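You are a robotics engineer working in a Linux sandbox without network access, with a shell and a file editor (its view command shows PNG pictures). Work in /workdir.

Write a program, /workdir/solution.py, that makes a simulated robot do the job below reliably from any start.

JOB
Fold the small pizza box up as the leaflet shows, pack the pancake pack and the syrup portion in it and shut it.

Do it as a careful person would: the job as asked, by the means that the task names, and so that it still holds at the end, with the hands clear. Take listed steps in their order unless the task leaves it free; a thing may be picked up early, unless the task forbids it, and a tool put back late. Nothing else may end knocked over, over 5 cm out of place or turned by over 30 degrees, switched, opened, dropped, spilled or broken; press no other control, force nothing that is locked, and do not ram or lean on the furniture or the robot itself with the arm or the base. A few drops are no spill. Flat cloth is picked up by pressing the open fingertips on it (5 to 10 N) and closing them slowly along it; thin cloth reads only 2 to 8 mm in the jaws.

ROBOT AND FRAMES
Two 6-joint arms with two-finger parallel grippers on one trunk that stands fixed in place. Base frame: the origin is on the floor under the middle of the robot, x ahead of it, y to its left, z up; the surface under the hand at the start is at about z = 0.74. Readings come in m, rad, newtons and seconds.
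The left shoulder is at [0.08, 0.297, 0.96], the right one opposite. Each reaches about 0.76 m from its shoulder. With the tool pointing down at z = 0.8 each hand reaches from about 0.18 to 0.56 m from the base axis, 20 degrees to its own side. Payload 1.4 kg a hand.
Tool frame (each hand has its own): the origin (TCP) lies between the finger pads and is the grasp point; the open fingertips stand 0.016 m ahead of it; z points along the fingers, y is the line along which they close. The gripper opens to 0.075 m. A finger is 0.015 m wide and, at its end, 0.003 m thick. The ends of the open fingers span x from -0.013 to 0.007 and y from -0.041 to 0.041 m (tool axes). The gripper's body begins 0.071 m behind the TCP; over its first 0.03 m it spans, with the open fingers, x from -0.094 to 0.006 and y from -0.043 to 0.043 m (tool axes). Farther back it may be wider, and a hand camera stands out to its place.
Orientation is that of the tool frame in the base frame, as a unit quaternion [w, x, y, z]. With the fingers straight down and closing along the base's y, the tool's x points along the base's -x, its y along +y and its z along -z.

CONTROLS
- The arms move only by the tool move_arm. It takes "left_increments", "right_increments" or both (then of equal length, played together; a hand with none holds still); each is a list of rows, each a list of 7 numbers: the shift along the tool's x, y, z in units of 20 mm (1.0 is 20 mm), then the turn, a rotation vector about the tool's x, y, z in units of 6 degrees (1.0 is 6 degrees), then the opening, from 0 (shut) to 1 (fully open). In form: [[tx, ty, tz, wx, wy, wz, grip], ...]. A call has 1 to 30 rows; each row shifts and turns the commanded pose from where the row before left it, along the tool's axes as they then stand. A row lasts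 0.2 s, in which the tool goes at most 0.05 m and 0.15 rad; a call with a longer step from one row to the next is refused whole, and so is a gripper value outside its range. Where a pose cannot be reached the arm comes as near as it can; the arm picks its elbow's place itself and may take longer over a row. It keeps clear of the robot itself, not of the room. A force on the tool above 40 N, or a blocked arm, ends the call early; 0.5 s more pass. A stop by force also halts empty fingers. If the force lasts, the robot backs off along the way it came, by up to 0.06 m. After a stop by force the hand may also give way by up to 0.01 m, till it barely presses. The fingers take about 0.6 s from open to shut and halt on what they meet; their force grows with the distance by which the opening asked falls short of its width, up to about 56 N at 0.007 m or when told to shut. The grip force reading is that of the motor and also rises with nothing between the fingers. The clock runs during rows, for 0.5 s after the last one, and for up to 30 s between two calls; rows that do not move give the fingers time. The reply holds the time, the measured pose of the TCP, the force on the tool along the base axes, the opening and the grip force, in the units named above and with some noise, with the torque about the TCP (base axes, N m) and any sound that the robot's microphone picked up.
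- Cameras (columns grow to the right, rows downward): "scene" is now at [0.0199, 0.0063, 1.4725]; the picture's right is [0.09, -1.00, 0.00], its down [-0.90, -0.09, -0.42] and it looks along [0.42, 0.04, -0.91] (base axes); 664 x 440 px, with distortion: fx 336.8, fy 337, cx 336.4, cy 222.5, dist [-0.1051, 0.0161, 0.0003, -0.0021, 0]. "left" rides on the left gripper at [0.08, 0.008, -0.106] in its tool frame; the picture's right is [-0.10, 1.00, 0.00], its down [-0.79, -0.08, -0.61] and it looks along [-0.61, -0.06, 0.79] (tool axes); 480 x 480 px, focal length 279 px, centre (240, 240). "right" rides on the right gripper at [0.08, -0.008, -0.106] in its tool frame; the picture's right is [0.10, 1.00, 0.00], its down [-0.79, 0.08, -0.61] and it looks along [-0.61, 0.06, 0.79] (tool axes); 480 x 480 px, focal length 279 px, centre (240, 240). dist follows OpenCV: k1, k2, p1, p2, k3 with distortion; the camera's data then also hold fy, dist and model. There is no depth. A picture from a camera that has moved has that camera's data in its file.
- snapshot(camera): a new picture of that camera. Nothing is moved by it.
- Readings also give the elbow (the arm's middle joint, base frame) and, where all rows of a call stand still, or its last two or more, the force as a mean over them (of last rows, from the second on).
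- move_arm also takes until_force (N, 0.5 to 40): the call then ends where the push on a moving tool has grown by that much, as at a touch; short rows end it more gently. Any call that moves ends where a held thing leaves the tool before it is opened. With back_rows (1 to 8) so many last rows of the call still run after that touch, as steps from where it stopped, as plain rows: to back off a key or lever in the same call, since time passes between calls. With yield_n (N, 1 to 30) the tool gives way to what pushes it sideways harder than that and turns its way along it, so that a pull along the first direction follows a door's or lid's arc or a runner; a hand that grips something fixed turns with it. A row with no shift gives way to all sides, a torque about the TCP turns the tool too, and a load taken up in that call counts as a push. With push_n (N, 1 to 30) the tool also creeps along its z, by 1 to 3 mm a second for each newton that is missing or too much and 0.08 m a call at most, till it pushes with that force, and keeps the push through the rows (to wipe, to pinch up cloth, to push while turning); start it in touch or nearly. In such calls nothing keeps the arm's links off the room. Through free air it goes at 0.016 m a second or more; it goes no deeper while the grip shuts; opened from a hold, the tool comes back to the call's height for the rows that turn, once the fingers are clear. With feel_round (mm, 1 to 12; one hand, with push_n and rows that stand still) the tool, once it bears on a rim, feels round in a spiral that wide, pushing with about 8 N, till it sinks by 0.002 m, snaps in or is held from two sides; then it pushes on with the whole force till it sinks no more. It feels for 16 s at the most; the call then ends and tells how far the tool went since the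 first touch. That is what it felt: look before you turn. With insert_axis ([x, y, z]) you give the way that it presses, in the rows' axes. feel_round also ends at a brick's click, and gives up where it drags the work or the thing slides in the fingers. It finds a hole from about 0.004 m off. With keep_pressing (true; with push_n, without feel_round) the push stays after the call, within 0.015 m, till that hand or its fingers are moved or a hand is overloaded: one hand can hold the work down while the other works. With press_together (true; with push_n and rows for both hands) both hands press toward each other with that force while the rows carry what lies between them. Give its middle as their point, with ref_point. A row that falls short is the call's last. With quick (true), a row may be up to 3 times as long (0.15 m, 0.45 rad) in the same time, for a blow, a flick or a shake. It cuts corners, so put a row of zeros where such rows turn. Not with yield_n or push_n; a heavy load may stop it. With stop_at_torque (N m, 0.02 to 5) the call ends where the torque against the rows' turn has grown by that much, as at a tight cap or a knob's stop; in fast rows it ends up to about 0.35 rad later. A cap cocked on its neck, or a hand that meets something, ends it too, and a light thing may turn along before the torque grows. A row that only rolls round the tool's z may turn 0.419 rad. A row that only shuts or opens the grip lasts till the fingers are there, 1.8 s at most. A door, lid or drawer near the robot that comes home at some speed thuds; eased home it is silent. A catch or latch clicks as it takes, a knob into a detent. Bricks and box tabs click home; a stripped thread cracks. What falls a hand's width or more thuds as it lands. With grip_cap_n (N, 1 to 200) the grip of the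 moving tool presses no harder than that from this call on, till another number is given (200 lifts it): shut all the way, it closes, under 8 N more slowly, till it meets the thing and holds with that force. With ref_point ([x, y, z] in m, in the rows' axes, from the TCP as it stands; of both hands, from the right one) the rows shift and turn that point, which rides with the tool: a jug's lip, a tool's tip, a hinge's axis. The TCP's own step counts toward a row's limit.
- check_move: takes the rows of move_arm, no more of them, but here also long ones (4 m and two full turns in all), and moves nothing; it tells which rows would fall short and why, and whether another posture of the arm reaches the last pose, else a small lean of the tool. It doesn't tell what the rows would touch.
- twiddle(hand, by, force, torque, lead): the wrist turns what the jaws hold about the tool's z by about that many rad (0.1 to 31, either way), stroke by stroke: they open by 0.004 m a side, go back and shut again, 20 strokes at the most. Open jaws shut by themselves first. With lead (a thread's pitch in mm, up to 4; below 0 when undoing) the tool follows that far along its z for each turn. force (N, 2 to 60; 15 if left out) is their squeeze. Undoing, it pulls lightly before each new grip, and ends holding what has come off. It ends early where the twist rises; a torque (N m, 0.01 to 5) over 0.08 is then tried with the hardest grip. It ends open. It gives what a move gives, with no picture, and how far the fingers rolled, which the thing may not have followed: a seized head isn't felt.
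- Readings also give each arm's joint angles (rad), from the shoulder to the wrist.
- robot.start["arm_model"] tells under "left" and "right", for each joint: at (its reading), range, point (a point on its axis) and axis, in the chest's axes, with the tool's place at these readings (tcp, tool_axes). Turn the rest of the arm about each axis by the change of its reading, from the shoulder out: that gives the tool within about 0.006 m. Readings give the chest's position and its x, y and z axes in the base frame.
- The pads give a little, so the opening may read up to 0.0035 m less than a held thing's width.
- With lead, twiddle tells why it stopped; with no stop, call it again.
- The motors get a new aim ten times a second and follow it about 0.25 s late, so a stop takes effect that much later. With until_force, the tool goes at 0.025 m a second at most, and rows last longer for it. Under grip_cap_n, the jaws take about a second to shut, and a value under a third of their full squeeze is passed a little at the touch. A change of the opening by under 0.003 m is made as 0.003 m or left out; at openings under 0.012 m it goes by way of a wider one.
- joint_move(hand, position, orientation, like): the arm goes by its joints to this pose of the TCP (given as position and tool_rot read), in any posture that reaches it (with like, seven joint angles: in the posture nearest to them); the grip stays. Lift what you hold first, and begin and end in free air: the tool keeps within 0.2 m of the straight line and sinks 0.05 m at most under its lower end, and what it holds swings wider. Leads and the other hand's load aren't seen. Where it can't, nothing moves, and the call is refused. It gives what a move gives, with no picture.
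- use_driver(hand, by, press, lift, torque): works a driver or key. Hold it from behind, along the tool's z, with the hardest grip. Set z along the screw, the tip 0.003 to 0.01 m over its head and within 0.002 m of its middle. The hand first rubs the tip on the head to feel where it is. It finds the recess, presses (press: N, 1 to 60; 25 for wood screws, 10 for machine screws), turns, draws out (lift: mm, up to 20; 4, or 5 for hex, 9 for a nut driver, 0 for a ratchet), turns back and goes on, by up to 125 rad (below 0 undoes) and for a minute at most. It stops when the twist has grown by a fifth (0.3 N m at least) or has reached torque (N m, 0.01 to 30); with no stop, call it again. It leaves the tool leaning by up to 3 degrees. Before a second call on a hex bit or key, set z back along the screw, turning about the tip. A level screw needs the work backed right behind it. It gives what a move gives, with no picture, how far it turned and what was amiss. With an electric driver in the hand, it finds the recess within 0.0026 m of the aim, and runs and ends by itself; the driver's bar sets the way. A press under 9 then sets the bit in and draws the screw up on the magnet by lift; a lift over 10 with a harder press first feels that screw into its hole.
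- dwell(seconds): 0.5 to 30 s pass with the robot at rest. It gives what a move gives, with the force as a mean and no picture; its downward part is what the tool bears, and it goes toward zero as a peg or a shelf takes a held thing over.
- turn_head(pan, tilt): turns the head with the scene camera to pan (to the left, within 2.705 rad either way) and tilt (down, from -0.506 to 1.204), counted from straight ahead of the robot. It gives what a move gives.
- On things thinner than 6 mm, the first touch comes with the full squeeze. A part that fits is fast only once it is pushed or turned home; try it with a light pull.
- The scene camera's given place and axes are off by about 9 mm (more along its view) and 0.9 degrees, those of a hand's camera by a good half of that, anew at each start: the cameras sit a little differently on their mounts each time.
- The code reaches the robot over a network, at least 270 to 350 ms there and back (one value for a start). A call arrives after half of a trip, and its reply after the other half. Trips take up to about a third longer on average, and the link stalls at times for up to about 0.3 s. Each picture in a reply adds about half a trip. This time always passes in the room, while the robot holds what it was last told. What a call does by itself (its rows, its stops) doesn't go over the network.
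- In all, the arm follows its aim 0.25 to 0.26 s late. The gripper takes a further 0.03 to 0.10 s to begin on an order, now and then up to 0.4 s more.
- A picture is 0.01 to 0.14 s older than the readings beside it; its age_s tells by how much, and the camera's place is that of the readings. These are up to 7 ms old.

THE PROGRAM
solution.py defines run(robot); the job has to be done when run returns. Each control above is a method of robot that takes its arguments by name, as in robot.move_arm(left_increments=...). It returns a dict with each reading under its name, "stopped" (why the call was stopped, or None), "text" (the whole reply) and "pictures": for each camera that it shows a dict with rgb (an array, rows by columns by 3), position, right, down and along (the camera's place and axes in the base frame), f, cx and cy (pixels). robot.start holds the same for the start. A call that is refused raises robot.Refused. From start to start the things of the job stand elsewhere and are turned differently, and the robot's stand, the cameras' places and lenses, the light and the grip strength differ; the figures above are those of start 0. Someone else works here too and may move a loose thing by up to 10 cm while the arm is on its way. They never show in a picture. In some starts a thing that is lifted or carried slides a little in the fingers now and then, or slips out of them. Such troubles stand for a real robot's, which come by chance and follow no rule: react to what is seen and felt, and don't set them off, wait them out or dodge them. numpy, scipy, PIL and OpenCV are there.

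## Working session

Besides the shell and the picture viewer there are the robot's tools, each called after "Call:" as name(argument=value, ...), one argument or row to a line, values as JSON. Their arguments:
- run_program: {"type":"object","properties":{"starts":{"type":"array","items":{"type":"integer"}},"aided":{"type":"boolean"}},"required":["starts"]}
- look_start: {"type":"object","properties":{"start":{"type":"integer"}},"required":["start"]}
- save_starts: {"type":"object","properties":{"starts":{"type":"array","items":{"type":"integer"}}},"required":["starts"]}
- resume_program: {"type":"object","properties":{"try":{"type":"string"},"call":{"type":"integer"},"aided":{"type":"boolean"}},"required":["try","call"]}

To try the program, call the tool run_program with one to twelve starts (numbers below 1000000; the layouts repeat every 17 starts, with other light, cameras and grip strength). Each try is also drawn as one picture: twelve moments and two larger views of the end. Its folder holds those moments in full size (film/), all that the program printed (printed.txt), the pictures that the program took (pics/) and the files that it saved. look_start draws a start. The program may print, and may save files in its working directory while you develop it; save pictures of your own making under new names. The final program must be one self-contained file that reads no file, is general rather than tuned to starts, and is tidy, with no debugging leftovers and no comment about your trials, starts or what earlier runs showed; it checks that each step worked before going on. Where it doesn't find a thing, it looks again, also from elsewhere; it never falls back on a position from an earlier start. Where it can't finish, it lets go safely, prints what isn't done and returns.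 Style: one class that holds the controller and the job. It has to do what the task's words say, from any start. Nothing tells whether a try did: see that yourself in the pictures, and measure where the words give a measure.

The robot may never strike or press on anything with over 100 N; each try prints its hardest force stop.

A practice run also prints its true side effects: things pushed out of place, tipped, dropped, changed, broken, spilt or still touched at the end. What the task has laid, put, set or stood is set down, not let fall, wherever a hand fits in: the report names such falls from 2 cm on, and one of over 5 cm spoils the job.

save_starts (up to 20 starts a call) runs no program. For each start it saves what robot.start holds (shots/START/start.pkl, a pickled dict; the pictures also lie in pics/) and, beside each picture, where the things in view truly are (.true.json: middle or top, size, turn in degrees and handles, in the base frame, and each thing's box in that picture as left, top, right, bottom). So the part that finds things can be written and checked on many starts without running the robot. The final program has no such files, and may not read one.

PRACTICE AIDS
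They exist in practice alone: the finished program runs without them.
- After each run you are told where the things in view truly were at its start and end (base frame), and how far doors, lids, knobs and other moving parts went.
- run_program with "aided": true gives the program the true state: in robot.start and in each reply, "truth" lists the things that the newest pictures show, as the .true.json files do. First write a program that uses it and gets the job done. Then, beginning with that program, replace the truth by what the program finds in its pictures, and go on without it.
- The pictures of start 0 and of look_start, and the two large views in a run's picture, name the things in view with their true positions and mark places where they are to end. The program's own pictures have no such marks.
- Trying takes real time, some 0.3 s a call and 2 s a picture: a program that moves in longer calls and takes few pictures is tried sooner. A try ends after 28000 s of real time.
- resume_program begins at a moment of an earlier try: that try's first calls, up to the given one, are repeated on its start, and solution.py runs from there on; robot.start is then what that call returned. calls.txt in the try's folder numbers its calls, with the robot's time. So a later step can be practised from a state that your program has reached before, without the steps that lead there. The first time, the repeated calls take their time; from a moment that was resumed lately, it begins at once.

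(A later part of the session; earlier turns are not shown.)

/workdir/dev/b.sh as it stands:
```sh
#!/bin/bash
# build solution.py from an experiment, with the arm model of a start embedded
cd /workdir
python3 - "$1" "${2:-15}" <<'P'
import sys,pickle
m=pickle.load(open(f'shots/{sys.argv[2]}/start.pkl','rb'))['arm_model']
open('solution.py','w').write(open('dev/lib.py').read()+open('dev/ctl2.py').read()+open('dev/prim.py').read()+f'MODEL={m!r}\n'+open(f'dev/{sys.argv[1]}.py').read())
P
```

```bash
cd /workdir; cat d2/e_see.py d2/f_plan.py
```

```text
    # ---- Seeing

    def camera(self, name, given, flaws, skew):
        """The true pose of a camera from the given one."""
        p, R = given
        if name in HANDS:
            c, C = self.mount[name]
            p, R = true_pose(name, flaws[name], p - R @ C.T @ c, R @ C.T)
            p, R = p + R @ c, R @ C
        return p + R @ skew[name][:3], R @ expm(skew[name][3:])

    def look(self, name):
        picture = self.robot.snapshot(camera=name)["pictures"][name]
        view = dict(picture, name=name, given=given_pose(picture))
        view["p"], view["R"] = self.camera(name, view["given"], self.flaws, self.skew)
        solids = []
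        for hand in HANDS:
            (p, R), width = self.pose(hand), self.width(hand)
            solids += [p + (FINGER + width / 2 * Y) * (1, side, 1) @ R.T for side in (1, -1)] + [p + PALM @ R.T]
            if hand != name:
                solids += [c + (r + 3) * BALL for c, r in zip(hull(hand, p, R, width), HULL[:, 4])]
        return develop(view, paint(view, solids))

    def survey(self):
        """Finds the flat blank with the arms out of the way. If its lid lies to the left, the job is done in mirror image."""
        flat, middle = slabs(ROOM, self.angle), (vec(420, 0, TABLE), np.eye(3))
        for pan, tilt in ((0.05, 1.12), (0.05, 0.95), (0.4, 1.1), (-0.3, 1.1)):
            self.reply = self.robot.turn_head(pan=pan, tilt=tilt)
            view = self.look("scene")
            pose = match(view, view["brown"], flat, middle, 600, np.arange(0, 360, 4))[1]
            (origin, axes), _, share, _ = align([dict(view)], pose, self.angle, dict(box=(30, 8), scene=(7, 0.7)), (6, 4, 3, 2, 2))
            if share > 0.6:
                mirrored = axes[0, 0] > 0
                self.box = origin, axes * vec(-1 if mirrored else 1, 1, 1)
                self.front, self.back = HANDS[::-1] if mirrored else HANDS
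                self.edge, self.leaflet = find_edge(view), find_leaflet(view)
                return view
        raise Unfinished("the blank is not to be seen")

    def vantage(self, hand, target, swing, pitch, roll, distance):
        """The waypoint in the room from which a hand's camera has the target above its fingers."""
        ray = target - FOOT[hand]
        R = down(np.degrees(np.arctan2(ray[1], ray[0])) + swing, pitch, roll)
        return step(target - R @ (self.mount[hand][0] + distance * unit(vec(-0.35, 0, 1))), R, width=OPEN)

    def visit(self, hand, targets, way):
        """Brings a hand's camera to one of the targets from a given side, if there is room for that."""
        for distance, target in itertools.product((230, 280, 330), targets):
            goal = self.vantage(hand, target, *way, distance)
            rows = self.rows(hand, [goal], ROOM)
            if self.margin({hand: rows}) > 25 and self.clearance(hand, rows)[0] > 50:
                self.travel(hand, goal, ROOM)
                return True
        return False

    def tour(self, hand):
        """Pictures of the blank from many sides."""
        targets = sorted((self.box[0] + self.box[1] @ vec(x, y, 0) for x in (0, 60, -60) for y in (-70, 20, 110, 200)),
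                         key=lambda p: np.linalg.norm(p - FOOT[hand] * (0, 0.5, 1) - 400 * X))
        ways = ((0, 10, 0), (60, 10, 0), (35, 28, -25), (0, 10, -35), (-60, 10, 0), (-35, 28, 25), (0, 10, 35), (0, -15, 0), (0, 35, 0))
        views = [self.look(hand) for way in ways if self.visit(hand, targets, way)]
        self.park(hand)
        return views

    def calibrate(self, views):
        """Finds the arms' flaws and the cameras' skew that explain where the views show the blank and the fingertips."""
        doubt = np.r_[6, 6, 9, [0.011] * 3, [3.3, 3.3, 6, 0.006, 0.006, 0.005] * 2,
                      np.tile(np.r_[8, 3, 1.3, np.radians([0.5, 0.15, 0.3, 1.9, 1.7, 2.8]), 1, 1.1, 1.1], 2), 30, 30, 0.1]
        tips = {hand: (FINGERTIP + self.width(hand) / 2 * Y) * np.array([(1, 1, 1), (1, -1, 1)]) for hand in HANDS}
        mine = {name: [view for view in views if view["name"] == name] for name in ("scene", *HANDS)}

        def unpack(x):
            x = x * doubt
            flaws = {hand: USUAL_FLAWS[hand] + d for hand, d in zip(HANDS, x[18:42].reshape(2, 12))}
            return flaws, dict(zip(mine, x[:18].reshape(3, 6))), vec(*x[42:44], 0), expm(x[44] * Z)

        def predicted(name, given, flaws, skew, shift, spin):
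            p, R = self.camera(name, given, flaws, skew)
            return self.box[0] + (p - self.box[0] - shift) @ spin, spin.T @ R

        def tip_pixels(hand, skew):
            c, C = self.mount[hand]
            return project(dict(mine[hand][0], p=c + C @ skew[:3], R=C @ expm(skew[3:])), tips[hand])

        def sighted(view, first):
            if first and view["name"] in HANDS:
                swivel(view, self.box)
                align([view], self.box, self.angle, {view["name"]: (25, 8)}, (20, 14, 10))
            *_, share, information = align([view], self.box, self.angle, {view["name"]: (25, 8)}, (7, 5, 3, 2, 2))
            spread = np.linalg.inv(information[-7:, -7:] + np.diag(vec(*[100] * 3, 1, 1, 1, 0.4) ** -2))[:6, :6] / 3
            weight = np.linalg.cholesky(np.linalg.inv(spread + np.diag(vec(*[0.4] * 3, *[0.0012] * 3) ** 2))).T
            return *view["given"], view["p"], view["R"], weight * (share > 0.6)

        def misfits(x):
            model = unpack(x)
            errors = [(tip_pixels(hand, model[1][hand]) - seen[hand]).ravel() / 0.5 for hand in HANDS]
            for name, (c, C, p, R, weight) in sightings.items():
                c, C = predicted(name, (c, C), *model)
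                error = apply(weight, np.c_[c - p, logm(C @ R.swapaxes(1, 2))])
                errors.append((error / (1 + (error ** 2).sum(1, keepdims=True) / 25) ** 0.25).ravel())
            return np.concatenate(errors + [x])

        x = np.zeros(len(doubt))
        light = {hand: np.percentile([view["light"] for view in mine[hand]], 80, axis=0) for hand in HANDS}
        seen = {hand: [fingertip(light[hand], guess) for guess in tip_pixels(hand, np.zeros(6))] for hand in HANDS}
        for first in (True, False):
            for view in views:
                view["p"], view["R"] = predicted(view["name"], view["given"], *unpack(x))
            sightings = {name: columns([sighted(view, first) for view in mine[name]], 0, range(5)) for name in mine}
            fit = least_squares(misfits, x, max_nfev=12)
            x = fit.x
        self.debug = fit.fun
        self.flaws, self.skew, shift, spin = unpack(x)
        self.box = self.box[0] + shift, spin @ self.box[1]
        for hand in HANDS:
            self.aim[hand] = (*true_pose(hand, self.flaws[hand], *self.command[hand]), *self.aim[hand][2:])

    def spot(self, name, view, reach):
        """The score and the pose of a thing to pack in a view, beside the box and the leaflet."""
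        origin, axes, size = self.leaflet
        others = [origin + CUBE * (size + 8) @ axes.T] + slabs(self.box, self.angle)
        others += [p + SKINS[other] @ R.T for other, (p, R) in self.things.items() if other != name]
        warm = np.where(cv2.dilate(paint(view, others), np.ones((5, 5))), 0, np.nan_to_num(np.clip((view["tint"] - 0.05) / 0.025, -1, 1)))
        pose = self.things.get(name, (vec(420, 0, TABLE), np.eye(3)))
        oblong = SIZES[name][0] > SIZES[name][1]
        for reach, turns in ((reach, np.arange(0, 180, 9)), (25, np.arange(-12, 13, 3))):
            score, pose = match(view, np.float32(warm), [SKINS[name]], pose, reach, turns if oblong else [0])
        return score, pose

    # ---- Choosing how to do a thing, and where on the table

    def choose(self, way, busy=None, enough=20):
        """The room, the option and the rows of the first option with enough room, else of the one with most.

        `busy` holds the rows that the other hand goes through meanwhile; the hand itself then counts as at its path's end.
        """
        best = -np.inf, None, None
        for option in way.options:
            rows = self.rows(way.hand, sum(way.make(*option), []))
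            room = min(self.room({way.hand: columns(rows, 0)}).values())
            if busy and room > best[0]:
                mine = rows[-1:] if len(busy) > 1 else rows
                room = min(room, self.room({way.hand: columns(mine, 0), self.other(way.hand): columns(busy, 0)})["arms"] + 8)
            if room > best[0]:
                best = room, option, rows
            if room >= enough:
                break
        return best

    def other(self, hand):
        return self.front if hand == self.back else self.back

    def room_for(self, work, hold=None):
        """The room for some manoeuvres of one hand and for the other hand's hold, and the rows of the former."""
        rooms, _, rows = zip(*map(self.choose, work))
        rows = sum(rows, [])
        return min(*rooms, self.choose(hold, rows)[0] if hold else 99), rows

    def approach(self, way, busy=None, cap=200):
        """Brings the hand to the start of a manoeuvre and gives its parts, made from a fresh look at things."""
        for _ in range(4):
            room, option, rows = self.choose(way, busy or [self.aim[self.other(way.hand)]])
            self.note("choose", round(room)) if room < 8 else 0
            if room < -12:
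                raise Mishap("there is no room")
            far = np.linalg.norm(rows[0][0] - self.aim[way.hand][0]) > 30
            self.travel(way.hand, way.make(*option)[0][0], cap=cap)
            if far:
                self.see()
            parts = way.make(*option)
            rows = self.rows(way.hand, sum(parts, []))
            if np.linalg.norm(rows[0][0] - self.aim[way.hand][0]) < 12 and self.margin({way.hand: rows}) > -20:
                return parts
        raise Mishap("things keep moving")

    def room_at(self, way, origins, axes, enough=30):
        """Roughly, the room for a manoeuvre with the box at each of many places."""
        best, mirror = np.full(len(origins), -99.0), mirroring(self.box[1])
        for option in way.options:
            left = best < enough
            if left.any():
                p, R, wrench, width = columns(extremes(self.rows(way.hand, sum(way.make(*option), []), ROOM)), 0)
                turned = lambda v: v @ axes[left].swapaxes(1, 2)
                p, wrench = origins[left, None] + turned(p), np.concatenate([turned(wrench[:, :3]), mirror[1] * turned(wrench[:, 3:])], -1)
                room = self.room({way.hand: (p, axes[left, None] @ R * mirror, wrench, np.broadcast_to(width, p.shape[:-1]))})
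                best[left] = np.maximum(best[left], np.min(list(room.values()), 0))
        return best

    def card_room(self, origins, axes):
        """How far the card keeps from the leaflet, the things and the robot, and its floor from the table's edge."""
        card = np.concatenate([t + CARD[name] @ Q.T for name, (t, Q) in placements(self.angle, ROOM).items()])
        card = origins[:, None] + card @ axes.swapaxes(1, 2)
        room = [self.off_leaflet(card), card[..., 0] - 160, (card[:, :len(CARD["floor"])] - self.edge[0]) @ self.edge[1] + 10]
        return np.min([part.min(1) for part in room + [self.off_thing(name, card) for name in self.things]], 0)

    def drags(self):
        """The holds with which the box can be slid: on the tray's front, on a raised side, or else on the flat card."""
        if self.tray is not None:
            return [Way(self.front, lambda pitch: [tray_grip(pitch), []], [self.tray])]
        names = [name for name in ("RS", "LS") if self.angle[name] > 55] or [name for name in ("RS", "LS") if self.angle[name] > 15]
        drags = [Way(hand, lambda name, *how: side_grip(name, self.angle[name], *how), [(name, y * end, lean * end)])
                 for name in names for hand, end in ((self.back, 1), (self.front, -1)) for y, lean in ((10, 15), (40, 28))]
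        drags = drags or [Way(hand, lambda *how: [pin(*how, 6, 60), UNPIN], [(vec(x, 30 * end, 3), down(-90 * end + swing, 15))])
                          for hand, end in ((self.back, 1), (self.front, -1)) for x in (0, -45) for swing in (-40 * end, 0)]
        return [drag for drag in drags if self.choose(drag)[0] > 0]

    def better_place(self, jobs, enough):
        """A drag, and the places and turns through which it takes the box to more room; None if there is none.

        Each job is some work and a hold, and room for any one of them will do.
        """
        (origin, axes), here = self.box, max(self.room_for(*job)[0] for job in jobs)
        drags = here < enough and self.drags()
        if not drags:
            return None
        turns = 10 if max(self.angle["RS"], self.angle["LS"]) > 15 else 0
        grid = np.array(product(range(-13, 14), range(-12, 13), range(-turns, turns + 1)))
        origins, frames = origin + grid * (20, 25, 0), turn(Z, 8 * grid[:, 2]) @ axes
        near = (np.abs(origins * mirroring(axes) - (410, 70, TABLE)) < (135, 160, 1)).all(1) & (frames[:, 0, 0] < -0.68) | (np.abs(grid) < 2).all(1)
        grid, origins, frames = grid[near], origins[near], frames[near]
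        card, start = self.card_room(origins, frames), np.abs(grid).sum(1).argmin()
        a, b = cKDTree(grid).query_pairs(1.8, output_type="ndarray").T
        costs, before = [], []
        for drag in drags:
            p, R, wrench, width = self.rows(drag.hand, drag.make(*drag.options[0])[0], ROOM)[-1]
            reach = self.room_at(Way(drag.hand, lambda: [[step(p, R, width=width)]], [()]), origins, frames)
            toll = 0.45 + np.maximum(12 - card, 0) / 3 + np.maximum(12 - reach, 0) / 3
            graph = coo_matrix((np.linalg.norm(grid[a] - grid[b], axis=1) * (toll[a] + toll[b]) / 2, (a, b)), (len(grid),) * 2)
            for found, part in zip((costs, before), dijkstra(graph, False, start, True)):
                found.append(part)
        cost, best = np.min(costs, 0), (here + 2, None)
        for work, hold in jobs:
            room = np.minimum(card + 5, 30)
            for way in work + [hold] * bool(hold):
                left = room - cost > max(best[0], -40)
                room[~left] = -np.inf
                room[left] = np.minimum(room[left], self.room_at(way, origins[left], frames[left]))
            for _ in range(6):
                i = (room - cost).argmax()
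                if min(room[i], 20) - cost[i] > best[0]:
                    self.box = origins[i], frames[i]
                    best = max(best, (min(room[i], self.room_for(work, hold)[0], 20) - cost[i], i), key=lambda pair: pair[0])
                    room[np.abs(grid - grid[i]).max(1) < 2] = -np.inf
        self.box, route = (origin, axes), [best[1]]
        if best[1] is None:
            return None
        self.note("place", round(here), "->", round(best[0] + cost[best[1]]), "cost", round(cost[best[1]]), grid[best[1]])
        which = np.argmin(costs, 0)[best[1]]
        while route[-1] != start:
            route.append(before[which][route[-1]])
        return drags[which], origins[route[::-1]], 8 * grid[route[::-1], 2]

    def place(self, *jobs):
        """Slides the box over the table till there is room for one of these jobs."""
        for enough in (12, 4, 0, -5):
            found = self.better_place(jobs, enough)
            if not found:
                return
            drag, origins, spins = found
            hand, release = drag.hand, []
            self.park(self.other(hand))
            if self.tray is None:
                grip, release = self.approach(drag)
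                self.move(hand, grip, tag="drag")
            (origin, axes), (p, R, wrench, width) = self.box, self.aim[hand]
            if np.linalg.norm(origin - origins[0]) < 15 and self.width(hand) > 0.8:
                stops = np.c_[origins, spins]
                stops = np.concatenate([np.linspace(a, b, 4)[1:] for a, b in zip(stops, stops[1:])] + [stops[-1:]] * 2)
                force = min(-3, wrench[2]) * (Z - 0.45 * unit(origins[-1] - origins[-2]))
                rows = [(goal + Q @ (p - origin), Q @ R, np.r_[force, 0 * Z], width) for goal, Q in zip(stops[:, :3], turn(Z, stops[:, 3]))]
                self.box = origins[-1], turn(Z, spins[-1]) @ axes
                if not self.play({hand: rows}, 200 if self.tray is None else TRAY_GRIP, "slide"):
                    raise Mishap("the box is stuck")
            if release:
                self.move(hand, release)
            name = drag.options[0][0]
            self.see(**{name: max(35, self.angle[name])} if isinstance(name, str) else {})
```

```bash
cd /workdir; cat d2/g_job.py d2/y_dev.py d2/e1.py d2/b.sh d2/o.sh d2/r.sh d2/zoff.py; cat tmp/p1.py tmp/pp.sh
```

```text
    # ---- The steps of the leaflet

    def holding(self, hand, y, press, away=15):
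        """A hold on the card's middle line, the hand leaning toward its own end of the box."""
        lean, headings = (away, (160, 190, 130)) if hand == self.front else (-away, (215, 190, 240))
        return Way(hand, lambda *R: [pin(vec(0, y, 3), turn(X, lean) @ down(*R), press)], [(h, p) for p in (18, 8, 26) for h in headings])

    def ready(self, work, hold=None):
        """Makes room for some work, and sets the other hand's hold or parks that hand."""
        self.place((work, hold))
        self.park(work[0].hand if hold else self.other(work[0].hand))
        if hold:
            self.move(hold.hand, self.approach(hold, self.room_for(work)[1])[0], tag="hold")

    def take(self, hand, path, cap=200):
        """Ends a path with card between the jaws."""
        self.move(hand, path, cap, "take")
        if self.width(hand) < 0.8:
            raise Mishap("the card is not in the jaws")

    def slope(self, names):
        return max(0, sum(self.angle[name] for name in names))

    def prising(self, hand, names, out, length, spots):
        return Way(hand, lambda crease, R0: prise(crease, out, length, R0, min(20, self.slope(names))), spots)

    def prise_up(self, way, names, enough):
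        """Bends a panel that lies flat till it stays high enough for a finger to get under its edge."""
        for _ in range(6):
            if self.slope(names) > enough:
                return
            plant, roll, leave = self.approach(way)
            self.move(way.hand, plant + roll, 16, "roll")
            self.move(way.hand, leave)
            self.see(**{names[0]: self.angle[names[0]] + 12})
        raise Mishap("an edge won't rise")

    def either(self, job):
        """Makes ready for a job of one manoeuvre with whichever hand has more room for it, and gives that manoeuvre."""
        jobs = [job(hand) for hand in (self.back, self.front)]
        self.place(*jobs)
        work, _ = max(jobs, key=lambda job: min(20, self.room_for(*job)[0]))
        self.park(self.other(work[0].hand))
        return work[0]

    def side_job(self, name, hand, stage):
        out = X if name == "RS" else -X

        def fold(crease, R0):
            take, radius = clamp(crease, out, 51, R0, np.clip(self.angle[name], 16, 66), 20)
            return take, swing(crease, out, radius, R0, 70, 138, 80), [step(width=36, rows=3), step(by=60 * Z)]

        end = 1 if hand == self.back else -1
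        spots = [(81.5 * out + y * end * Y, down(-90 * end, lean)) for y in (0, 35, -35, 62, -62) for lean in (20, 28, 12)]
        return [self.prising(hand, [name], out, 51, spots) if stage == "lift" else Way(hand, fold, spots)], None

    def fold_side(self, name):
        if self.angle[name] < 16:
            self.prise_up(self.either(lambda hand: self.side_job(name, hand, "lift")), [name], 16)
        way = self.either(lambda hand: self.side_job(name, hand, "fold"))
        take, fold, leave = self.approach(way)
        self.take(way.hand, take)
        self.move(way.hand, fold[:len(fold) // 2 + 2], tag="fold")
        self.move(way.hand, fold[len(fold) // 2 + 2:] + leave)
        self.see(**{name: 76})

    def ear(self, name, tops=(135, 125, 105, 85), start=None):
        side, end = 1 if name[0] == "R" else -1, 1 if name[1] == "B" else -1

        def make(top, lean, flip):
            up, inward = hinge(side * X, min(84, self.angle[name[0] + "S"] + 3))
            foot = vec(81.5 * side, 83.2 * end, 1.5) + 24 * up
            return twist(foot, up, end * Y, inward, 38, 25, flip, lean, self.angle[name] if start is None else start, top, 60)

        return Way(self.back if end > 0 else self.front, make, product(tops, (0, 15, -15), (1, -1)))

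    def ear_job(self, names):
        hold = self.holding(self.front, -170, 12) if names[0][1] == "B" else self.holding(self.back, 170, 12)
        return [self.ear(name, *more) for name in names for more in (([85], 0), ([130], 42))], hold

    def fold_ears(self, names):
        _, hold = job = self.ear_job(names)
        self.ready(*job)
        for name in names + names:
            if self.angle[name] < 64:
                way = self.ear(name) if self.angle[name] < 30 else self.ear(name, (135, 125))
                take, fold, leave = self.approach(way)
                self.take(way.hand, take)
                self.move(way.hand, fold, tag="twist")
                self.move(way.hand, leave)
                self.see(**{name: 60})
        self.move(hold.hand, UNPIN)

    def front_ways(self):
        def make(crease, R0):
            take, reach = clamp(crease, -Y, 52, R0, np.clip(self.slope(("IW", "WT")), 17, 55), 30)
            rise = [step(on_front(wall, bend, reach - 3.4), turn(-X, wall + bend - 90) @ R0, M=-100 * X, F=hinge(-Y, wall)[1], rows=1)
                    for wall, bend in between((0, 60), (92, 25))] + [step(M=-100 * X, F=2 * Y, rows=3)]
            return take, rise, [step(on_front(60, 30, reach - 3.4), R0, rows=6), step(width=50, rows=3), step(by=45 * Z)]

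        spots = [(vec(0, -141, 0), down(180, pitch)) for pitch in (15, 22, 8)]
        return Way(self.front, make, spots), self.prising(self.front, ("IW", "WT"), -Y, 52, spots), self.holding(self.back, 72, 18, 25)

    def raise_front(self):
        way, lift, hold = self.front_ways()
        self.place(way, lift, hold)
        self.park(self.back)
        self.prise_up(lift, ("IW", "WT"), 17)
        self.hold(hold, way)
        take, rise, leave = self.approach(way)
        self.take(way.hand, take)
        self.move(way.hand, rise, tag="rise")
        self.move(way.hand, leave)
        self.move(hold.hand, UNPIN)
        self.see(FW=44, IW=20)

    def roll_ways(self):
        def steady(lean):
            return side_grip("LS", self.angle["LS"], 50, lean), [on_side("LS", 90, 50, lean, F=-3 * Z, rows=3), step(F=-9 * Z, rows=2)]

        return (Way(self.front, lambda: roll_over(self.angle["FW"], self.slope(("IW", "WT"))), [()]),
                Way(self.back, steady, product((25, 18, 32))),
                Way(self.front, lambda pitch: [pin(vec(0, -81, 56), down(-90, pitch), 10)], product((0, -8, 8))))

    def lock_front(self):
        way, hold, press = self.roll_ways()
        self.place(way, hold, press)
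        take, upright = self.approach(hold)
        self.take(hold.hand, take)
        self.move(hold.hand, upright)
        push, over, pinch = self.approach(way)
        self.move(way.hand, push, tag="push")
        self.move(way.hand, over, tag="over")
        self.move(way.hand, pinch, 25, "pinch")
        self.move(hold.hand, [step(rows=2), step(width=30, rows=3), step(by=60 * Z)])
        self.move(way.hand, [step(width=40, rows=4), step(by=70 * Z)])
        self.park(hold.hand)
        self.see(RS=90, LS=90, RF=90, LF=90, FW=90, WT=88, IW=88)
        self.move(press.hand, self.approach(press)[0])
        for force in (16, 22, 28, 34):
            self.move(press.hand, [step(F=-force * Z, rows=3), step(F=-force * Z, rows=2)], tag="press")
        self.move(press.hand, UNPIN)
        self.see()

    def grip_tray(self, *ways):
        """The front hand holds the tray from now on."""
        if self.tray is None:
            way = Way(self.front, lambda pitch: [tray_grip(pitch)], product((15, 25, 5)))
            option = self.choose(way)
            self.take(self.front, self.approach(way._replace(options=[option]))[0], TRAY_GRIP)
            self.tray = option

    def free_tray(self):
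        if self.tray is not None:
            self.tray = None
            self.move(self.front, [step(width=40, rows=3), step(by=60 * Z)])

    def back_ways(self):
        def make(crease, R0):
            take, reach = clamp(crease, Y, 42.3, R0, np.clip(self.angle["FL"], 19, 55), 32)
            return (take, lift_lid(R0, reach, (0, 0, 58), (30, 10, 15), (50, 10, -5), (62, 10, -10), (34, 4, 12)),
                    lift_lid(R0, reach, (34, 4, 12), (60, 10, -5), (92, 12, -12), (48, 5, 5)) + [step(width=40, rows=3), step(by=45 * hinge(Y, 60)[0])])

        spots = [(vec(0, 300.7, 0), down(180, pitch)) for pitch in (20, 28, 12)]
        return (Way(self.back, make, spots), self.prising(self.back, ["FL"], Y, 42.3, spots), self.holding(self.back, 260, 15),
                Way(self.front, tuck, product((22, 15, 28))))

    def raise_back(self):
        self.free_tray()
        way, lift, hold, ears = self.back_ways()
        self.place(way, lift, hold, ears)
        self.park(self.front)
        self.prise_up(lift, ["FL"], 19)
        self.hold(hold, ears)
        push, withdraw = self.approach(ears)
        self.move(ears.hand, push, tag="tuck")
        self.move(hold.hand, UNPIN)
        take, first, second = self.approach(way)
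        self.take(way.hand, take)
        self.move(way.hand, first, tag="first")
        self.angle.update(BW=34, LID=4, FL=12)
        self.move(ears.hand, withdraw)
        self.grip_tray()
        self.move(way.hand, second, tag="second")
        self.see(BW=36, LID=5, FL=10)

    def shoving(self):
        def make(pitch):
            first = shove(pitch, self.angle["BW"], self.angle["LID"], 145, 18)
            stops = (55, 14, 130, 30), (75, 18, 105, 42), (88, 24, 85, 50), (90, 32, 75, 55)
            return [[dict(first, p=first["p"] + vec(0, 30, -22)), dict(first, speed=10)] + [shove(pitch, *stop, 1.5, speed=15) for stop in stops],
                    [shove(pitch, *stop, speed=20) for stop in (stops[1], (50, 14, 130, 30), (28, 8, 145, 18))] + [step(by=40 * Y)]]

        return Way(self.back, make, product((20, 28, 12)))

    def set_back(self):
        self.grip_tray()
        self.place(self.shoving())
        push, ease = self.approach(self.shoving())
        self.move(self.back, push, tag="shove")
        self.move(self.back, ease)
        self.see(BW=39, LID=11)

    def wing(self, name):
        def make(end, lean, flip):
            out, (p, up, inward) = X if name == "RW" else -X, on_lid(self.angle["BW"], self.angle["LID"], 118)
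            return twist(p + 77.2 * out, up, out, inward, 26, 30, flip, lean, self.angle[name], end, 130)

        return Way(self.back, make, product((138, 128), (20, 10, 0), (1, -1)))

    def flap(self):
        return Way(self.back, lambda end, pitch: bend_flap(self.angle["BW"], self.angle["LID"], self.angle["FL"], pitch, end), product((115, 105), (35, 45, 25)))

    def fold_flap(self, name, way, rest):
        self.grip_tray()
        self.place(way)
        take, fold, leave = self.approach(way)
        self.take(way.hand, take)
        self.move(way.hand, fold, tag="fold")
        self.move(way.hand, leave)
        self.see(**{name: rest})

    # ---- The whole job

    def let_go(self):
        self.tray = None
        for hand in HANDS:
            self.play({hand: sample(self.aim[hand], [step(rows=2), step(width=max(40, self.width(hand) + 8), rows=3), step(by=50 * Z, speed=15)], ROOM)})
        self.park(*HANDS)

    def attempt(self, what, done, act, *arguments):
        """Does a step till it is seen to be done."""
        self.note("==", what, self.ncall)
        for _ in range(4):
            if done():
                return
            try:
                act(*arguments)
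            except Mishap as mishap:
                print(f"{what}: {mishap}")
                self.note("MISHAP", mishap)
                self.let_go()
                self.see()
        if not done():
            raise Unfinished(what)

    def prepare(self):
        self.park(*HANDS)
        views = [self.survey()]
        self.things = {name: self.spot(name, views[0], 700)[1] for name in SIZES}
        self.calibrate(views + self.tour("left") + self.tour("right"))
        self.see()

    def steps(self):
        past = lambda limit, *names: lambda: min(self.angle[name] for name in names) > limit
        return [("folding the first side up", past(69, "RS"), self.fold_side, "RS"),
                ("folding the second side up", past(69, "LS"), self.fold_side, "LS"),
                ("folding the front ears in", past(62, "RF", "LF"), self.fold_ears, ["RF", "LF"]),
                ("folding the back ears in", past(62, "RB", "LB"), self.fold_ears, ["RB", "LB"]),
                ("raising the front wall", past(32, "FW"), self.raise_front),
                ("locking the front wall", past(80, "FW", "IW"), self.lock_front),
                ("raising the back wall", past(20, "BW"), self.raise_back),
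                ("creasing the lid", past(8, "LID"), self.set_back),
                ("folding the first wing", past(64, "RW"), lambda: self.fold_flap("RW", self.wing("RW"), 72)),
                ("folding the second wing", past(64, "LW"), lambda: self.fold_flap("LW", self.wing("LW"), 72)),
                ("folding the flap", past(50, "FL"), lambda: self.fold_flap("FL", self.flap(), 60))]

import pickle,time
np.set_printoptions(precision=0,suppress=True,linewidth=200)
SHORT={'right side':'RS','left side':'LS','right front ear':'RF','left front ear':'LF','right back ear':'RB','left back ear':'LB','front wall':'FW','wall top':'WT','inner wall':'IW','back wall':'BW','lid':'LID','right lid wing':'RW','left lid wing':'LW','lid flap':'FL'}
def out(*a): open('out.txt','a').write(' '.join(map(str,a)).replace('. ',' ').replace('.]',']').replace('np.float64','').replace('np.int64','')+'\n')
def I(v): return '['+' '.join(str(int(round(x))) for x in v)+']'
QUIET=True
CAMS=('scene','left','right')
class Dev(PizzaBoxJob):
    def __init__(s,robot):
        s.logs=[]; s.T={k:0 for k in SHORT.values()}; s.tr={}; s.ncall=0; s.fresh=set(); s.front,s.back=HANDS
        class Rb:
            start=robot.start if len(robot.start.get('pictures',()))==3 else pickle.load(open('/workdir/shots/15/start.pkl','rb')); Refused=robot.Refused
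            def __getattr__(_,k):
                def f(**a):
                    r=getattr(robot,k)(**a); s.ncall+=1; s.absorb(r); s.last=r; return r
                return f
        s.absorb(robot.start)
        PizzaBoxJob.__init__(s,Rb())
    def absorb(s,r):
        s.fresh=set()
        for t in r.get('truth') or []:
            n=t['name'].replace('small pizza box ',''); s.tr[n]=t; s.fresh.add(SHORT.get(n,n))
            if n in SHORT: s.T[SHORT[n]]=t['now']
    def trueangles(s):
        sw={'RS':'LS','RF':'LF','RB':'LB','RW':'LW'}; sw.update({v:k for k,v in sw.items()})
        return dict(s.T) if s.front=='left' else {sw.get(k,k):v for k,v in s.T.items()}
    def truebox(s):
        t=s.tr['small pizza box']; return vec(t['centre'][0]*1000,t['centre'][1]*1000,TABLE),turn(Z,t['yaw'])*(1 if s.front=='left' else vec(-1,1,1))
    def memo(s): return pickle.loads(pickle.dumps({k:v for k,v in vars(s).items() if k not in('robot','logs','reply','last') and not callable(v)}))
    def look(s,name):
        v=PizzaBoxJob.look(s,name)
        s.logs.append(dict(cam=name,n=s.ncall,pic=s.last['pictures'][name],r={k:x for k,x in s.reply.items() if k not in('pictures','truth','arm_model','text')},memo=s.memo()))
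        return v
    def calibrate(s,views):
        PizzaBoxJob.calibrate(s,views); c,C=s.truebox(); Q=s.box[1]@C.T; s.gauge=(s.box[0]-Q@c,Q); out('gauge',I(s.box[0]-c),'chi2 %.1f'%(s.debug**2).mean(),len(views))
    def mapped(s,p,R): return s.gauge[0]+s.gauge[1]@p,s.gauge[1]@R
    def truething(s,n): t=s.tr[n]; return s.mapped(vec(t['centre'][0]*1000,t['centre'][1]*1000,TABLE),turn(Z,t['yaw']))
    def see(s,**guess):
        s.angle.update(guess); s.guess=guess
        for c in CAMS: s.look(c)
        s.box=s.mapped(*s.truebox()); s.angle=s.trueangles()
        for n in s.things: s.things[n]=s.truething(n)
        if guess: out('   see[%d]'%s.ncall,s.state())
    def state(s):
        t=s.tr.get('small pizza box')
        if not t: return ''
        return 'box%s y%.0f%s '%(I(s.truebox()[0][:2]),t['yaw'],' t%s z%s'%(t['tilt'],t['centre'][2]) if t['tilt'] else '')+' '.join('%s%.0f'%(k,v) for k,v in s.trueangles().items() if abs(v)>1.9)
    def note(s,*a): out('  #',*a)
    def audit(s,rows):
        m=s.margins(rows); bad={('%s %s'%(k[0][0],k[1]) if k!='arms' else k):int(v) for k,v in m.items() if v<5}
        if bad: out('  tight',bad)
    def show(s,rows,tag,halted):
        r=s.reply; s.logs.append(dict(tag=tag,n=s.ncall,memo=s.memo(),r={k:v for k,v in r.items() if k not in('pictures','truth','text')}))
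        if tag in('','travel') and not halted and 'heard' not in r: return
        o='%s[%d]'%(tag,s.ncall); c,B=s.box
        for h in rows:
            p,R=s.pose(h); o+=' %s%s e%s F%s'%(h[0],I((p-c)@B),I((p-s.aim[h][0])@B),I(-vec(*r[h+'_ft_force'])@B))
            if s.width(h)>.5: o+=' w%.0f/%.0f'%(s.width(h),r[h+'_finger_force'])
            e=np.degrees(logm(R@s.aim[h][1].T))@B
            if abs(e).max()>2.5: o+=' r'+I(e)
        ex=[(k[:25],str(r[k])[:70]) for k in r if k not in s.robot.start and not any(w in k for w in('allow','mean','so far','truth','stopped'))]
        out(o,'|',s.state(),ex or '',(r['stopped'] or '')[:70])
    def resume(s,run,n):
        import glob
        l=[l for l in pickle.load(open(glob.glob('/workdir/runs/%s*/log.pkl'%run)[0],'rb')) if l['n']<=n][-1]
        vars(s).update(l['memo']); s.ncall=n; s.reply=l['r']
    def save(s): pickle.dump(s.logs,open('log.pkl','wb'))
def run(robot):
    j=Dev(robot); t=time.time()
    try: experiment(j)
    except Unfinished as e: out('UNFINISHED',e)
    except Exception: import traceback; out(''.join(traceback.format_exc().splitlines(True)[-9:]))
    finally: out('END robot %.0f s, real %.0f s, cpu %.0f s, calls %d'%(j.reply['time_s'],time.time()-t,time.process_time(),j.ncall)); j.save()
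    if QUIET:
        try: j.show=j.audit=j.note=lambda *a:0; j.let_go(); robot.turn_head(pan=2.5,tilt=-.4)
        except Exception: pass
def experiment(j):
    j.prepare()
    for s in j.steps()[:4]: j.attempt(*s)
#!/bin/bash
cd /workdir; cat d2/[a-y]_*.py d2/$1.py > solution.py; python3 -c "import ast;ast.parse(open('solution.py').read())"
#!/bin/bash
d=$(ls -d /workdir/runs/* | tail -1); [ -n "$1" ] && d=$(ls -d /workdir/runs/${1} /workdir/runs/${1}* 2>/dev/null | head -1); echo $d; cut -c1-${2:-220} $d/out.txt
#!/bin/bash
# all starts of the newest (or given) run, filtered: r.sh [run] [width] [grep -v pattern]
n=${1:-$(ls /workdir/runs | tail -1 | cut -c1-3)}
for d in /workdir/runs/${n}_*; do /workdir/d2/q.sh $(basename $d) ${2:-170} | grep -Ev "${3:-^zzz}"; done
# offline job object
import glob,pickle
src=''.join(open(f).read() for f in sorted(glob.glob('/workdir/d2/[a-y]_*.py')))
exec(compile(src,'src','exec'),globals())
def out(*a): pass
def offline(n=15):
    class Rb: start=pickle.load(open(f'/workdir/shots/{n}/start.pkl','rb')); Refused=Exception
    j=Dev(Rb()); side={'left':1,'right':-1}
    for h in HANDS: j.aim[h]=(vec(270,420*side[h],960),down(30*side[h],5),np.zeros(6),75)
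    return j
def replay(l,j=None):
    "the job as it stood at a logged look, and that view"
    keep=j is not None
    j=j or offline(15)
    if not keep: 
        m=pickle.loads(pickle.dumps(l['memo']))
        if 'tr' not in m: m['tr']=m.pop('things'); m['angle'].pop('floor')
        vars(j).update(m)
    j.reply=l['r']
    class Rb:
        def snapshot(_,camera): return dict(pictures={camera:l['pic']})
    j.robot=Rb(); return j,PizzaBoxJob.look(j,l['cam'])
import sys,time
exec(open('/workdir/d2/zoff.py').read())
L=pickle.load(open('/workdir/tmp/layouts.pkl','rb')); upto=int(sys.argv[1])
for n in map(int,sys.argv[2:]) if len(sys.argv)>2 else L:
    j=offline(n); vars(j).update(L[n]); res=[]; t0=time.time()
    j.note=lambda *a:None
    def place(tag,*jobs):
        if len(res)>=upto: return
        f=j.better_place(jobs,12)
        if f: j.box=f[1][-1],turn(Z,f[2][-1])@j.box[1]
        ms=[round(j.room_for(*job)[0]) for job in jobs]; work,hold=jobs[np.argmax(ms)]; mi=mirroring(j.box[1]); A=mi[:,None]*j.box[1]; why=''
        if max(ms)<5:
            for w in work+[hold]*bool(hold):
                m,_,rows=j.choose(w); r=j.room({w.hand:columns(rows,0)}); why+='%s%d,'%(min(r,key=r.get)[1][:3] if m<5 else '',m)
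        res.append('%s%s%s:%d%s'%(tag,'fb'[work[0].hand==j.back] if len(jobs)>1 else '','(%d,%d,%d)'%(*(j.box[0]*mi)[:2],round(np.degrees(np.arctan2(A[1,0],A[0,0]))%360)) if f else '',max(ms),'['+why+']' if why else ''))
    for name in ('RS','LS'):
        place(name+'l',*[j.side_job(name,h,'lift') for h in (j.back,j.front)]); j.angle[name]=22
        place(name,*[j.side_job(name,h,'fold') for h in (j.back,j.front)]); j.angle[name]=76
    place('fe',j.ear_job(['RF','LF'])); j.angle.update(RF=72,LF=72)
    place('be',j.ear_job(['RB','LB'])); j.angle.update(RB=72,LB=72)
    if upto>6: exec(open('/workdir/tmp/p1b.py').read())
    print(n,' '.join(res),'%.0fs'%(time.time()-t0),flush=True)
cd /workdir; python3 tmp/p1.py $1 11 15 2 0 1 10 13 16 > tmp/o1 2>&1 & 
python3 tmp/p1.py $1 3 4 5 6 7 8 9; wait; cat tmp/o1
```

```bash
cd /workdir; d2/b.sh e1
```

```text
(no output)
```

Call:
run_program(
  starts=[11,2,3,15],
  aided=true,
)

```text
start 11: the program ran to its end; ended at 829 s after 362 calls; force stops 0; side effects: none; picture: runs/093_start11/film.png
truly, at the start (base frame, m): small pizza box middle [0.362, -0.01, 0.741], turned 14.0 degrees; pancake pack middle [0.491, 0.346, 0.751], turned 150.0 degrees; small pizza box inside top [0.361, -0.008, 0.743], turned 14.0 degrees; syrup portion middle [0.427, -0.378, 0.749], turned 17.0 degrees; small pizza box inner wall middle [0.404, -0.174, 0.741], turned to -0.0 degrees (shut 90.0, open 0.0); small pizza box lid middle [0.307, 0.202, 0.741], turned to 0.0 degrees (shut 90.0, open 0.0); small pizza box wall top middle [0.397, -0.147, 0.741], turned to -0.0 degrees (shut 90.0, open 0.0); small pizza box right lid wing middle [0.4, 0.23, 0.741], turned to 0.0 degrees (shut 90.0, open 0.0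); small pizza box left front ear middle [0.286, -0.145, 0.741], turned to -0.0 degrees (shut 90.0, open 0.0); small pizza box front wall middle [0.39, -0.119, 0.741], turned to -0.0 degrees (shut 90.0, open 0.0); small pizza box back wall middle [0.334, 0.099, 0.741], turned to -0.0 degrees (shut 90.0, open 0.0); small pizza box right back ear middle [0.438, 0.125, 0.741], turned to 0.0 degrees (shut 90.0, open 0.0); small pizza box left lid wing middle [0.213, 0.182, 0.741], turned to 0.0 degrees (shut 90.0, open 0.0); small pizza box lid flap middle [0.282, 0.302, 0.741], turned to 0.0 degrees (shut 90.0, open 0.0); small pizza box left back ear middle [0.23, 0.072, 0.741], turned to 0.0 degrees (shut 90.0, open 0.0); small pizza box right front ear middle [0.493, -0.092, 0.741], turned to -0.0 degrees (shut 90.0, open 0.0)
truly, at the end (base frame, m): small pizza box middle [0.393, -0.062, 0.742], turned 16.0 degrees; pancake pack middle [0.491, 0.346, 0.751], turned 150.0 degrees; small pizza box inside top [0.392, -0.061, 0.743], turned 16.0 degrees; syrup portion middle [0.427, -0.378, 0.749], turned 17.0 degrees; small pizza box lid flap middle [0.306, 0.248, 0.742], turned to 0.0 degrees (shut 90.0, open 0.0); small pizza box inner wall middle [0.438, -0.226, 0.741], turned to 0.2 degrees (shut 90.0, open 0.0); small pizza box lid middle [0.334, 0.149, 0.741], turned to 0.1 degrees (shut 90.0, open 0.0); small pizza box right lid wing middle [0.426, 0.178, 0.742], turned to 0.1 degrees (shut 90.0, open 0.0); small pizza box wall top middle [0.431, -0.198, 0.742], turned to -0.2 degrees (shut 90.0, open 0.0); small pizza box left lid wing middle [0.24, 0.126, 0.742], turned to 0.1 degrees (shut 90.0, open 0.0); small pizza box front wall middle [0.423, -0.17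, 0.742], turned to 0.0 degrees (shut 90.0, open 0.0); small pizza box left side middle [0.306, -0.086, 0.766], turned to 71.6 degrees (shut 90.0, open 0.0); small pizza box right front ear middle [0.479, -0.136, 0.774], turned to 67.9 degrees (shut 90.0, open 0.0); small pizza box back wall middle [0.363, 0.046, 0.742], turned to -0.1 degrees (shut 90.0, open 0.0); small pizza box right back ear middle [0.429, 0.045, 0.774], turned to 68.0 degrees (shut 90.0, open 0.0)
truly, parts that move: small pizza box inner wall turns from 90 (shut) to 0 (open) degrees: -0 at the start, -0 to 0.6 on the way, 0.2 at the end; small pizza box lid turns from 90 (shut) to 0 (open) degrees: 0 at the start, -0.1 to 0.7 on the way, 0.1 at the end; small pizza box wall top turns from 90 (shut) to 0 (open) degrees: -0 at the start, -0.2 to 0.1 on the way, -0.2 at the end; small pizza box right lid wing turns from 90 (shut) to 0 (open) degrees: 0 at the start, 0 to 0.1 on the way, 0.1 at the end; small pizza box left front ear turns from 90 (shut) to 0 (open) degrees: -0 at the start, -3 to 113.7 on the way, 67.7 at the end; small pizza box front wall turns from 90 (shut) to 0 (open) degrees: -0 at the start, -0.9 to 0.5 on the way, 0 at the end; small pizza box back wall turns from 90 (shut) to 0 (open) degrees: -0 at the start, -0.8 to 0.2 on the way, -0.1 at the end; small pizza box right back ear turns from 90 (shut) to 0 (open) degrees: 0 at the start, -3.9 to 113.5 on the way, 68 at the end
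folding the first side up: an edge won't rise
folding the first side up: an edge won't rise
folding the first side up: an edge won't rise

start 2: the program ran to its end; ended at 528 s after 232 calls; force stops 0; side effects: none; picture: runs/093_start2/film.png
truly, at the start (base frame, m): small pizza box middle [0.497, 0.111, 0.741], turned -168.0 degrees; pancake pack middle [0.481, 0.466, 0.751], turned -114.0 degrees; small pizza box inside top [0.497, 0.109, 0.743], turned -168.0 degrees; syrup portion middle [0.405, -0.284, 0.749], turned -136.0 degrees; small pizza box right front ear middle [0.369, 0.199, 0.741], turned to -0.0 degrees (shut 90.0, open 0.0); small pizza box wall top middle [0.468, 0.249, 0.741], turned to -0.0 degrees (shut 90.0, open 0.0); small pizza box inner wall middle [0.462, 0.277, 0.741], turned to -0.0 degrees (shut 90.0, open 0.0); small pizza box front wall middle [0.474, 0.221, 0.741], turned to -0.0 degrees (shut 90.0, open 0.0); small pizza box right side middle [0.392, 0.089, 0.741], turned to -0.0 degrees (shut 90.0, open 0.0); small pizza box left front ear middle [0.579, 0.243, 0.741], turned to -0.0 degrees (shut 90.0, open 0.0); small pizza box right back ear middle [0.415, -0.02, 0.741], turned to 0.0 degrees (shut 90.0, open 0.0); small pizza box left side middle [0.602, 0.132, 0.741], turned to -0.0 degrees (shut 90.0, open 0.0); small pizza box back wall middle [0.519, 0.001, 0.741], turned to -0.0 degrees (shut 90.0, open 0.0); small pizza box lid flap middle [0.562, -0.204, 0.741], turned to 0.0 degrees (shut 90.0, open 0.0); small pizza box right lid wing middle [0.447, -0.127, 0.741], turned to 0.0 degrees (shut 90.0, open 0.0); small pizza box left back ear middle [0.624, 0.023, 0.741], turned to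 0.0 degrees (shut 90.0, open 0.0)
truly, at the end (base frame, m): small pizza box middle [0.36, 0.063, 0.742], turned 169.0 degrees; syrup portion middle [0.405, -0.284, 0.749], turned -136.0 degrees; small pizza box lid flap middle [0.298, -0.252, 0.742], turned to 0.0 degrees (shut 90.0, open 0.0); small pizza box right front ear middle [0.316, 0.168, 0.774], turned to 68.1 degrees (shut 90.0, open 0.0); small pizza box inner wall middle [0.393, 0.23, 0.742], turned to 0.2 degrees (shut 90.0, open 0.0); small pizza box wall top middle [0.388, 0.202, 0.742], turned to -0.2 degrees (shut 90.0, open 0.0); small pizza box front wall middle [0.382, 0.173, 0.742], turned to -0.0 degrees (shut 90.0, open 0.0); small pizza box lid middle [0.318, -0.152, 0.741], turned to 0.0 degrees (shut 90.0, open 0.0); small pizza box left lid wing middle [0.412, -0.174, 0.742], turned to 0.1 degrees (shut 90.0, open 0.0); small pizza box left front ear middle [0.441, 0.144, 0.774], turned to 67.7 degrees (shut 90.0, open 0.0); small pizza box back wall middle [0.339, -0.047, 0.741], turned to 0.0 degrees (shut 90.0, open 0.0)
truly, parts that move: small pizza box right front ear turns from 90 (shut) to 0 (open) degrees: -0 at the start, -2.5 to 82.1 on the way, 68.1 at the end; small pizza box wall top turns from 90 (shut) to 0 (open) degrees: -0 at the start, -0.3 to 0.2 on the way, -0.2 at the end; small pizza box inner wall turns from 90 (shut) to 0 (open) degrees: -0 at the start, -0 to 0.5 on the way, 0.2 at the end; small pizza box front wall turns from 90 (shut) to 0 (open) degrees: -0 at the start, -0.9 to 0.8 on the way, -0 at the end; small pizza box right side turns from 90 (shut) to 0 (open) degrees: -0 at the start, -0 to 137 on the way, 72.4 at the end; small pizza box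 left front ear turns from 90 (shut) to 0 (open) degrees: -0 at the start, -3.1 to 113.2 on the way, 67.7 at the end; small pizza box right back ear turns from 90 (shut) to 0 (open) degrees: 0 at the start, -2.6 to 81.2 on the way, 67.8 at the end; small pizza box left side turns from 90 (shut) to 0 (open) degrees: -0 at the start, -0 to 137.6 on the way, 72.4 at the end

start 3: the program ran to its end; ended at 437 s after 192 calls; force stops 0; side effects: none; picture: runs/093_start3/film.png
truly, at the start (base frame, m): small pizza box middle [0.497, 0.045, 0.741], turned -149.0 degrees; pancake pack middle [0.475, 0.456, 0.751], turned 162.0 degrees; small pizza box inside top [0.498, 0.043, 0.743], turned -149.0 degrees; syrup portion middle [0.409, -0.278, 0.749], turned 78.0 degrees; small pizza box right side middle [0.405, -0.011, 0.741], turned to -0.0 degrees (shut 90.0, open 0.0); small pizza box right back ear middle [0.463, -0.106, 0.741], turned to 0.0 degrees (shut 90.0, open 0.0); small pizza box right front ear middle [0.347, 0.085, 0.741], turned to -0.0 degrees (shut 90.0, open 0.0); small pizza box right lid wing middle [0.529, -0.196, 0.741], turned to 0.0 degrees (shut 90.0, open 0.0); small pizza box back wall middle [0.555, -0.052, 0.741], turned to -0.0 degrees (shut 90.0, open 0.0); small pizza box front wall middle [0.439, 0.141, 0.741], turned to -0.0 degrees (shut 90.0, open 0.0); small pizza box wall top middle [0.424, 0.165, 0.741], turned to -0.0 degrees (shut 90.0, open 0.0); small pizza box lid middle [0.61, -0.143, 0.741], turned to 0.0 degrees (shut 90.0, open 0.0); small pizza box inner wall middle [0.409, 0.19, 0.741], turned to -0.0 degrees (shut 90.0, open 0.0); small pizza box left side middle [0.588, 0.1, 0.741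], turned to -0.0 degrees (shut 90.0, open 0.0); small pizza box left back ear middle [0.646, 0.004, 0.741], turned to 0.0 degrees (shut 90.0, open 0.0); small pizza box left front ear middle [0.53, 0.196, 0.741], turned to -0.0 degrees (shut 90.0, open 0.0)
truly, at the end (base frame, m): small pizza box middle [0.453, 0.083, 0.742], turned 140.0 degrees; syrup portion middle [0.405, -0.279, 0.749], turned 84.0 degrees; small pizza box lid flap middle [0.245, -0.162, 0.742], turned to 0.0 degrees (shut 90.0, open 0.0); small pizza box right front ear middle [0.465, 0.196, 0.774], turned to 67.7 degrees (shut 90.0, open 0.0); small pizza box left lid wing middle [0.383, -0.149, 0.742], turned to 0.1 degrees (shut 90.0, open 0.0); small pizza box lid middle [0.311, -0.084, 0.741], turned to -0.0 degrees (shut 90.0, open 0.0); small pizza box wall top middle [0.544, 0.191, 0.742], turned to -0.2 degrees (shut 90.0, open 0.0); small pizza box front wall middle [0.525, 0.169, 0.742], turned to 0.0 degrees (shut 90.0, open 0.0); small pizza box inner wall middle [0.562, 0.212, 0.741], turned to 0.2 degrees (shut 90.0, open 0.0)
truly, parts that move: small pizza box right side turns from 90 (shut) to 0 (open) degrees: -0 at the start, -0 to 137.1 on the way, 72.4 at the end; small pizza box right back ear turns from 90 (shut) to 0 (open) degrees: 0 at the start, -2.7 to 97.8 on the way, 66.2 at the end; small pizza box right front ear turns from 90 (shut) to 0 (open) degrees: -0 at the start, -2.6 to 81.6 on the way, 67.7 at the end; small pizza box right lid wing turns from 90 (shut) to 0 (open) degrees: 0 at the start, 0 to 0.1 on the way, 0.1 at the end; small pizza box back wall turns from 90 (shut) to 0 (open) degrees: -0 at the start, -0.3 to 0.7 on the way, 0 at the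 end; small pizza box front wall turns from 90 (shut) to 0 (open) degrees: -0 at the start, -2.7 to 0.7 on the way, 0 at the end; small pizza box wall top turns from 90 (shut) to 0 (open) degrees: -0 at the start, -0.3 to 0.8 on the way, -0.2 at the end; small pizza box lid turns from 90 (shut) to 0 (open) degrees: 0 at the start, -0.1 to 0.2 on the way, -0 at the end

start 15: the program ran to its end; ended at 495 s after 219 calls; force stops 0; side effects: none; picture: runs/093_start15/film.png
truly, at the start (base frame, m): small pizza box middle [0.366, 0.077, 0.741], turned -177.0 degrees; pancake pack middle [0.451, 0.386, 0.751], turned 76.0 degrees; small pizza box inside top [0.366, 0.075, 0.743], turned -177.0 degrees; syrup portion middle [0.339, -0.407, 0.749], turned 131.0 degrees; small pizza box lid flap middle [0.384, -0.244, 0.741], turned to 0.0 degrees (shut 90.0, open 0.0); small pizza box right lid wing middle [0.282, -0.151, 0.741], turned to 0.0 degrees (shut 90.0, open 0.0); small pizza box inner wall middle [0.356, 0.246, 0.741], turned to -0.0 degrees (shut 90.0, open 0.0); small pizza box wall top middle [0.358, 0.218, 0.741], turned to -0.0 degrees (shut 90.0, open 0.0); small pizza box lid middle [0.378, -0.142, 0.741], turned to 0.0 degrees (shut 90.0, open 0.0); small pizza box right front ear middle [0.252, 0.183, 0.741], turned to -0.0 degrees (shut 90.0, open 0.0); small pizza box front wall middle [0.359, 0.189, 0.741], turned to -0.0 degrees (shut 90.0, open 0.0); small pizza box left lid wing middle [0.475, -0.14, 0.741], turned to 0.0 degrees (shut 90.0, open 0.0)
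truly, at the end (base frame, m): small pizza box middle [0.397, 0.001, 0.742], turned 155.0 degrees; syrup portion middle [0.339, -0.407, 0.749], turned 131.0 degrees; small pizza box lid flap middle [0.263, -0.292, 0.742], turned to 0.0 degrees (shut 90.0, open 0.0); small pizza box left lid wing middle [0.392, -0.242, 0.742], turned to 0.2 degrees (shut 90.0, open 0.0); small pizza box lid middle [0.306, -0.198, 0.741], turned to -0.0 degrees (shut 90.0, open 0.0); small pizza box right front ear middle [0.378, 0.113, 0.774], turned to 67.6 degrees (shut 90.0, open 0.0); small pizza box left back ear middle [0.416, -0.111, 0.774], turned to 67.7 degrees (shut 90.0, open 0.0); small pizza box back wall middle [0.35, -0.101, 0.741], turned to 0.1 degrees (shut 90.0, open 0.0); small pizza box inner wall middle [0.467, 0.155, 0.741], turned to 0.2 degrees (shut 90.0, open 0.0); small pizza box wall top middle [0.455, 0.13, 0.742], turned to 0.1 degrees (shut 90.0, open 0.0); small pizza box front wall middle [0.443, 0.103, 0.742], turned to -0.4 degrees (shut 90.0, open 0.0)
truly, parts that move: small pizza box lid flap turns from 90 (shut) to 0 (open) degrees: 0 at the start, 0 to 0 on the way, 0 at the end; small pizza box right lid wing turns from 90 (shut) to 0 (open) degrees: 0 at the start, 0 to 0.2 on the way, 0.1 at the end; small pizza box inner wall turns from 90 (shut) to 0 (open) degrees: -0 at the start, -0 to 0.5 on the way, 0.2 at the end; small pizza box wall top turns from 90 (shut) to 0 (open) degrees: -0 at the start, -0.2 to 0.1 on the way, 0.1 at the end; small pizza box lid turns from 90 (shut) to 0 (open) degrees: 0 at the start, -0.1 to 0.8 on the way, -0 at the end; small pizza box right front ear turns from 90 (shut) to 0 (open) degrees: -0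 at the start, -2.6 to 81 on the way, 67.6 at the end; small pizza box front wall turns from 90 (shut) to 0 (open) degrees: -0 at the start, -0.7 to 0.9 on the way, -0.4 at the end; small pizza box left lid wing turns from 90 (shut) to 0 (open) degrees: 0 at the start, 0 to 0.3 on the way, 0.2 at the end
```

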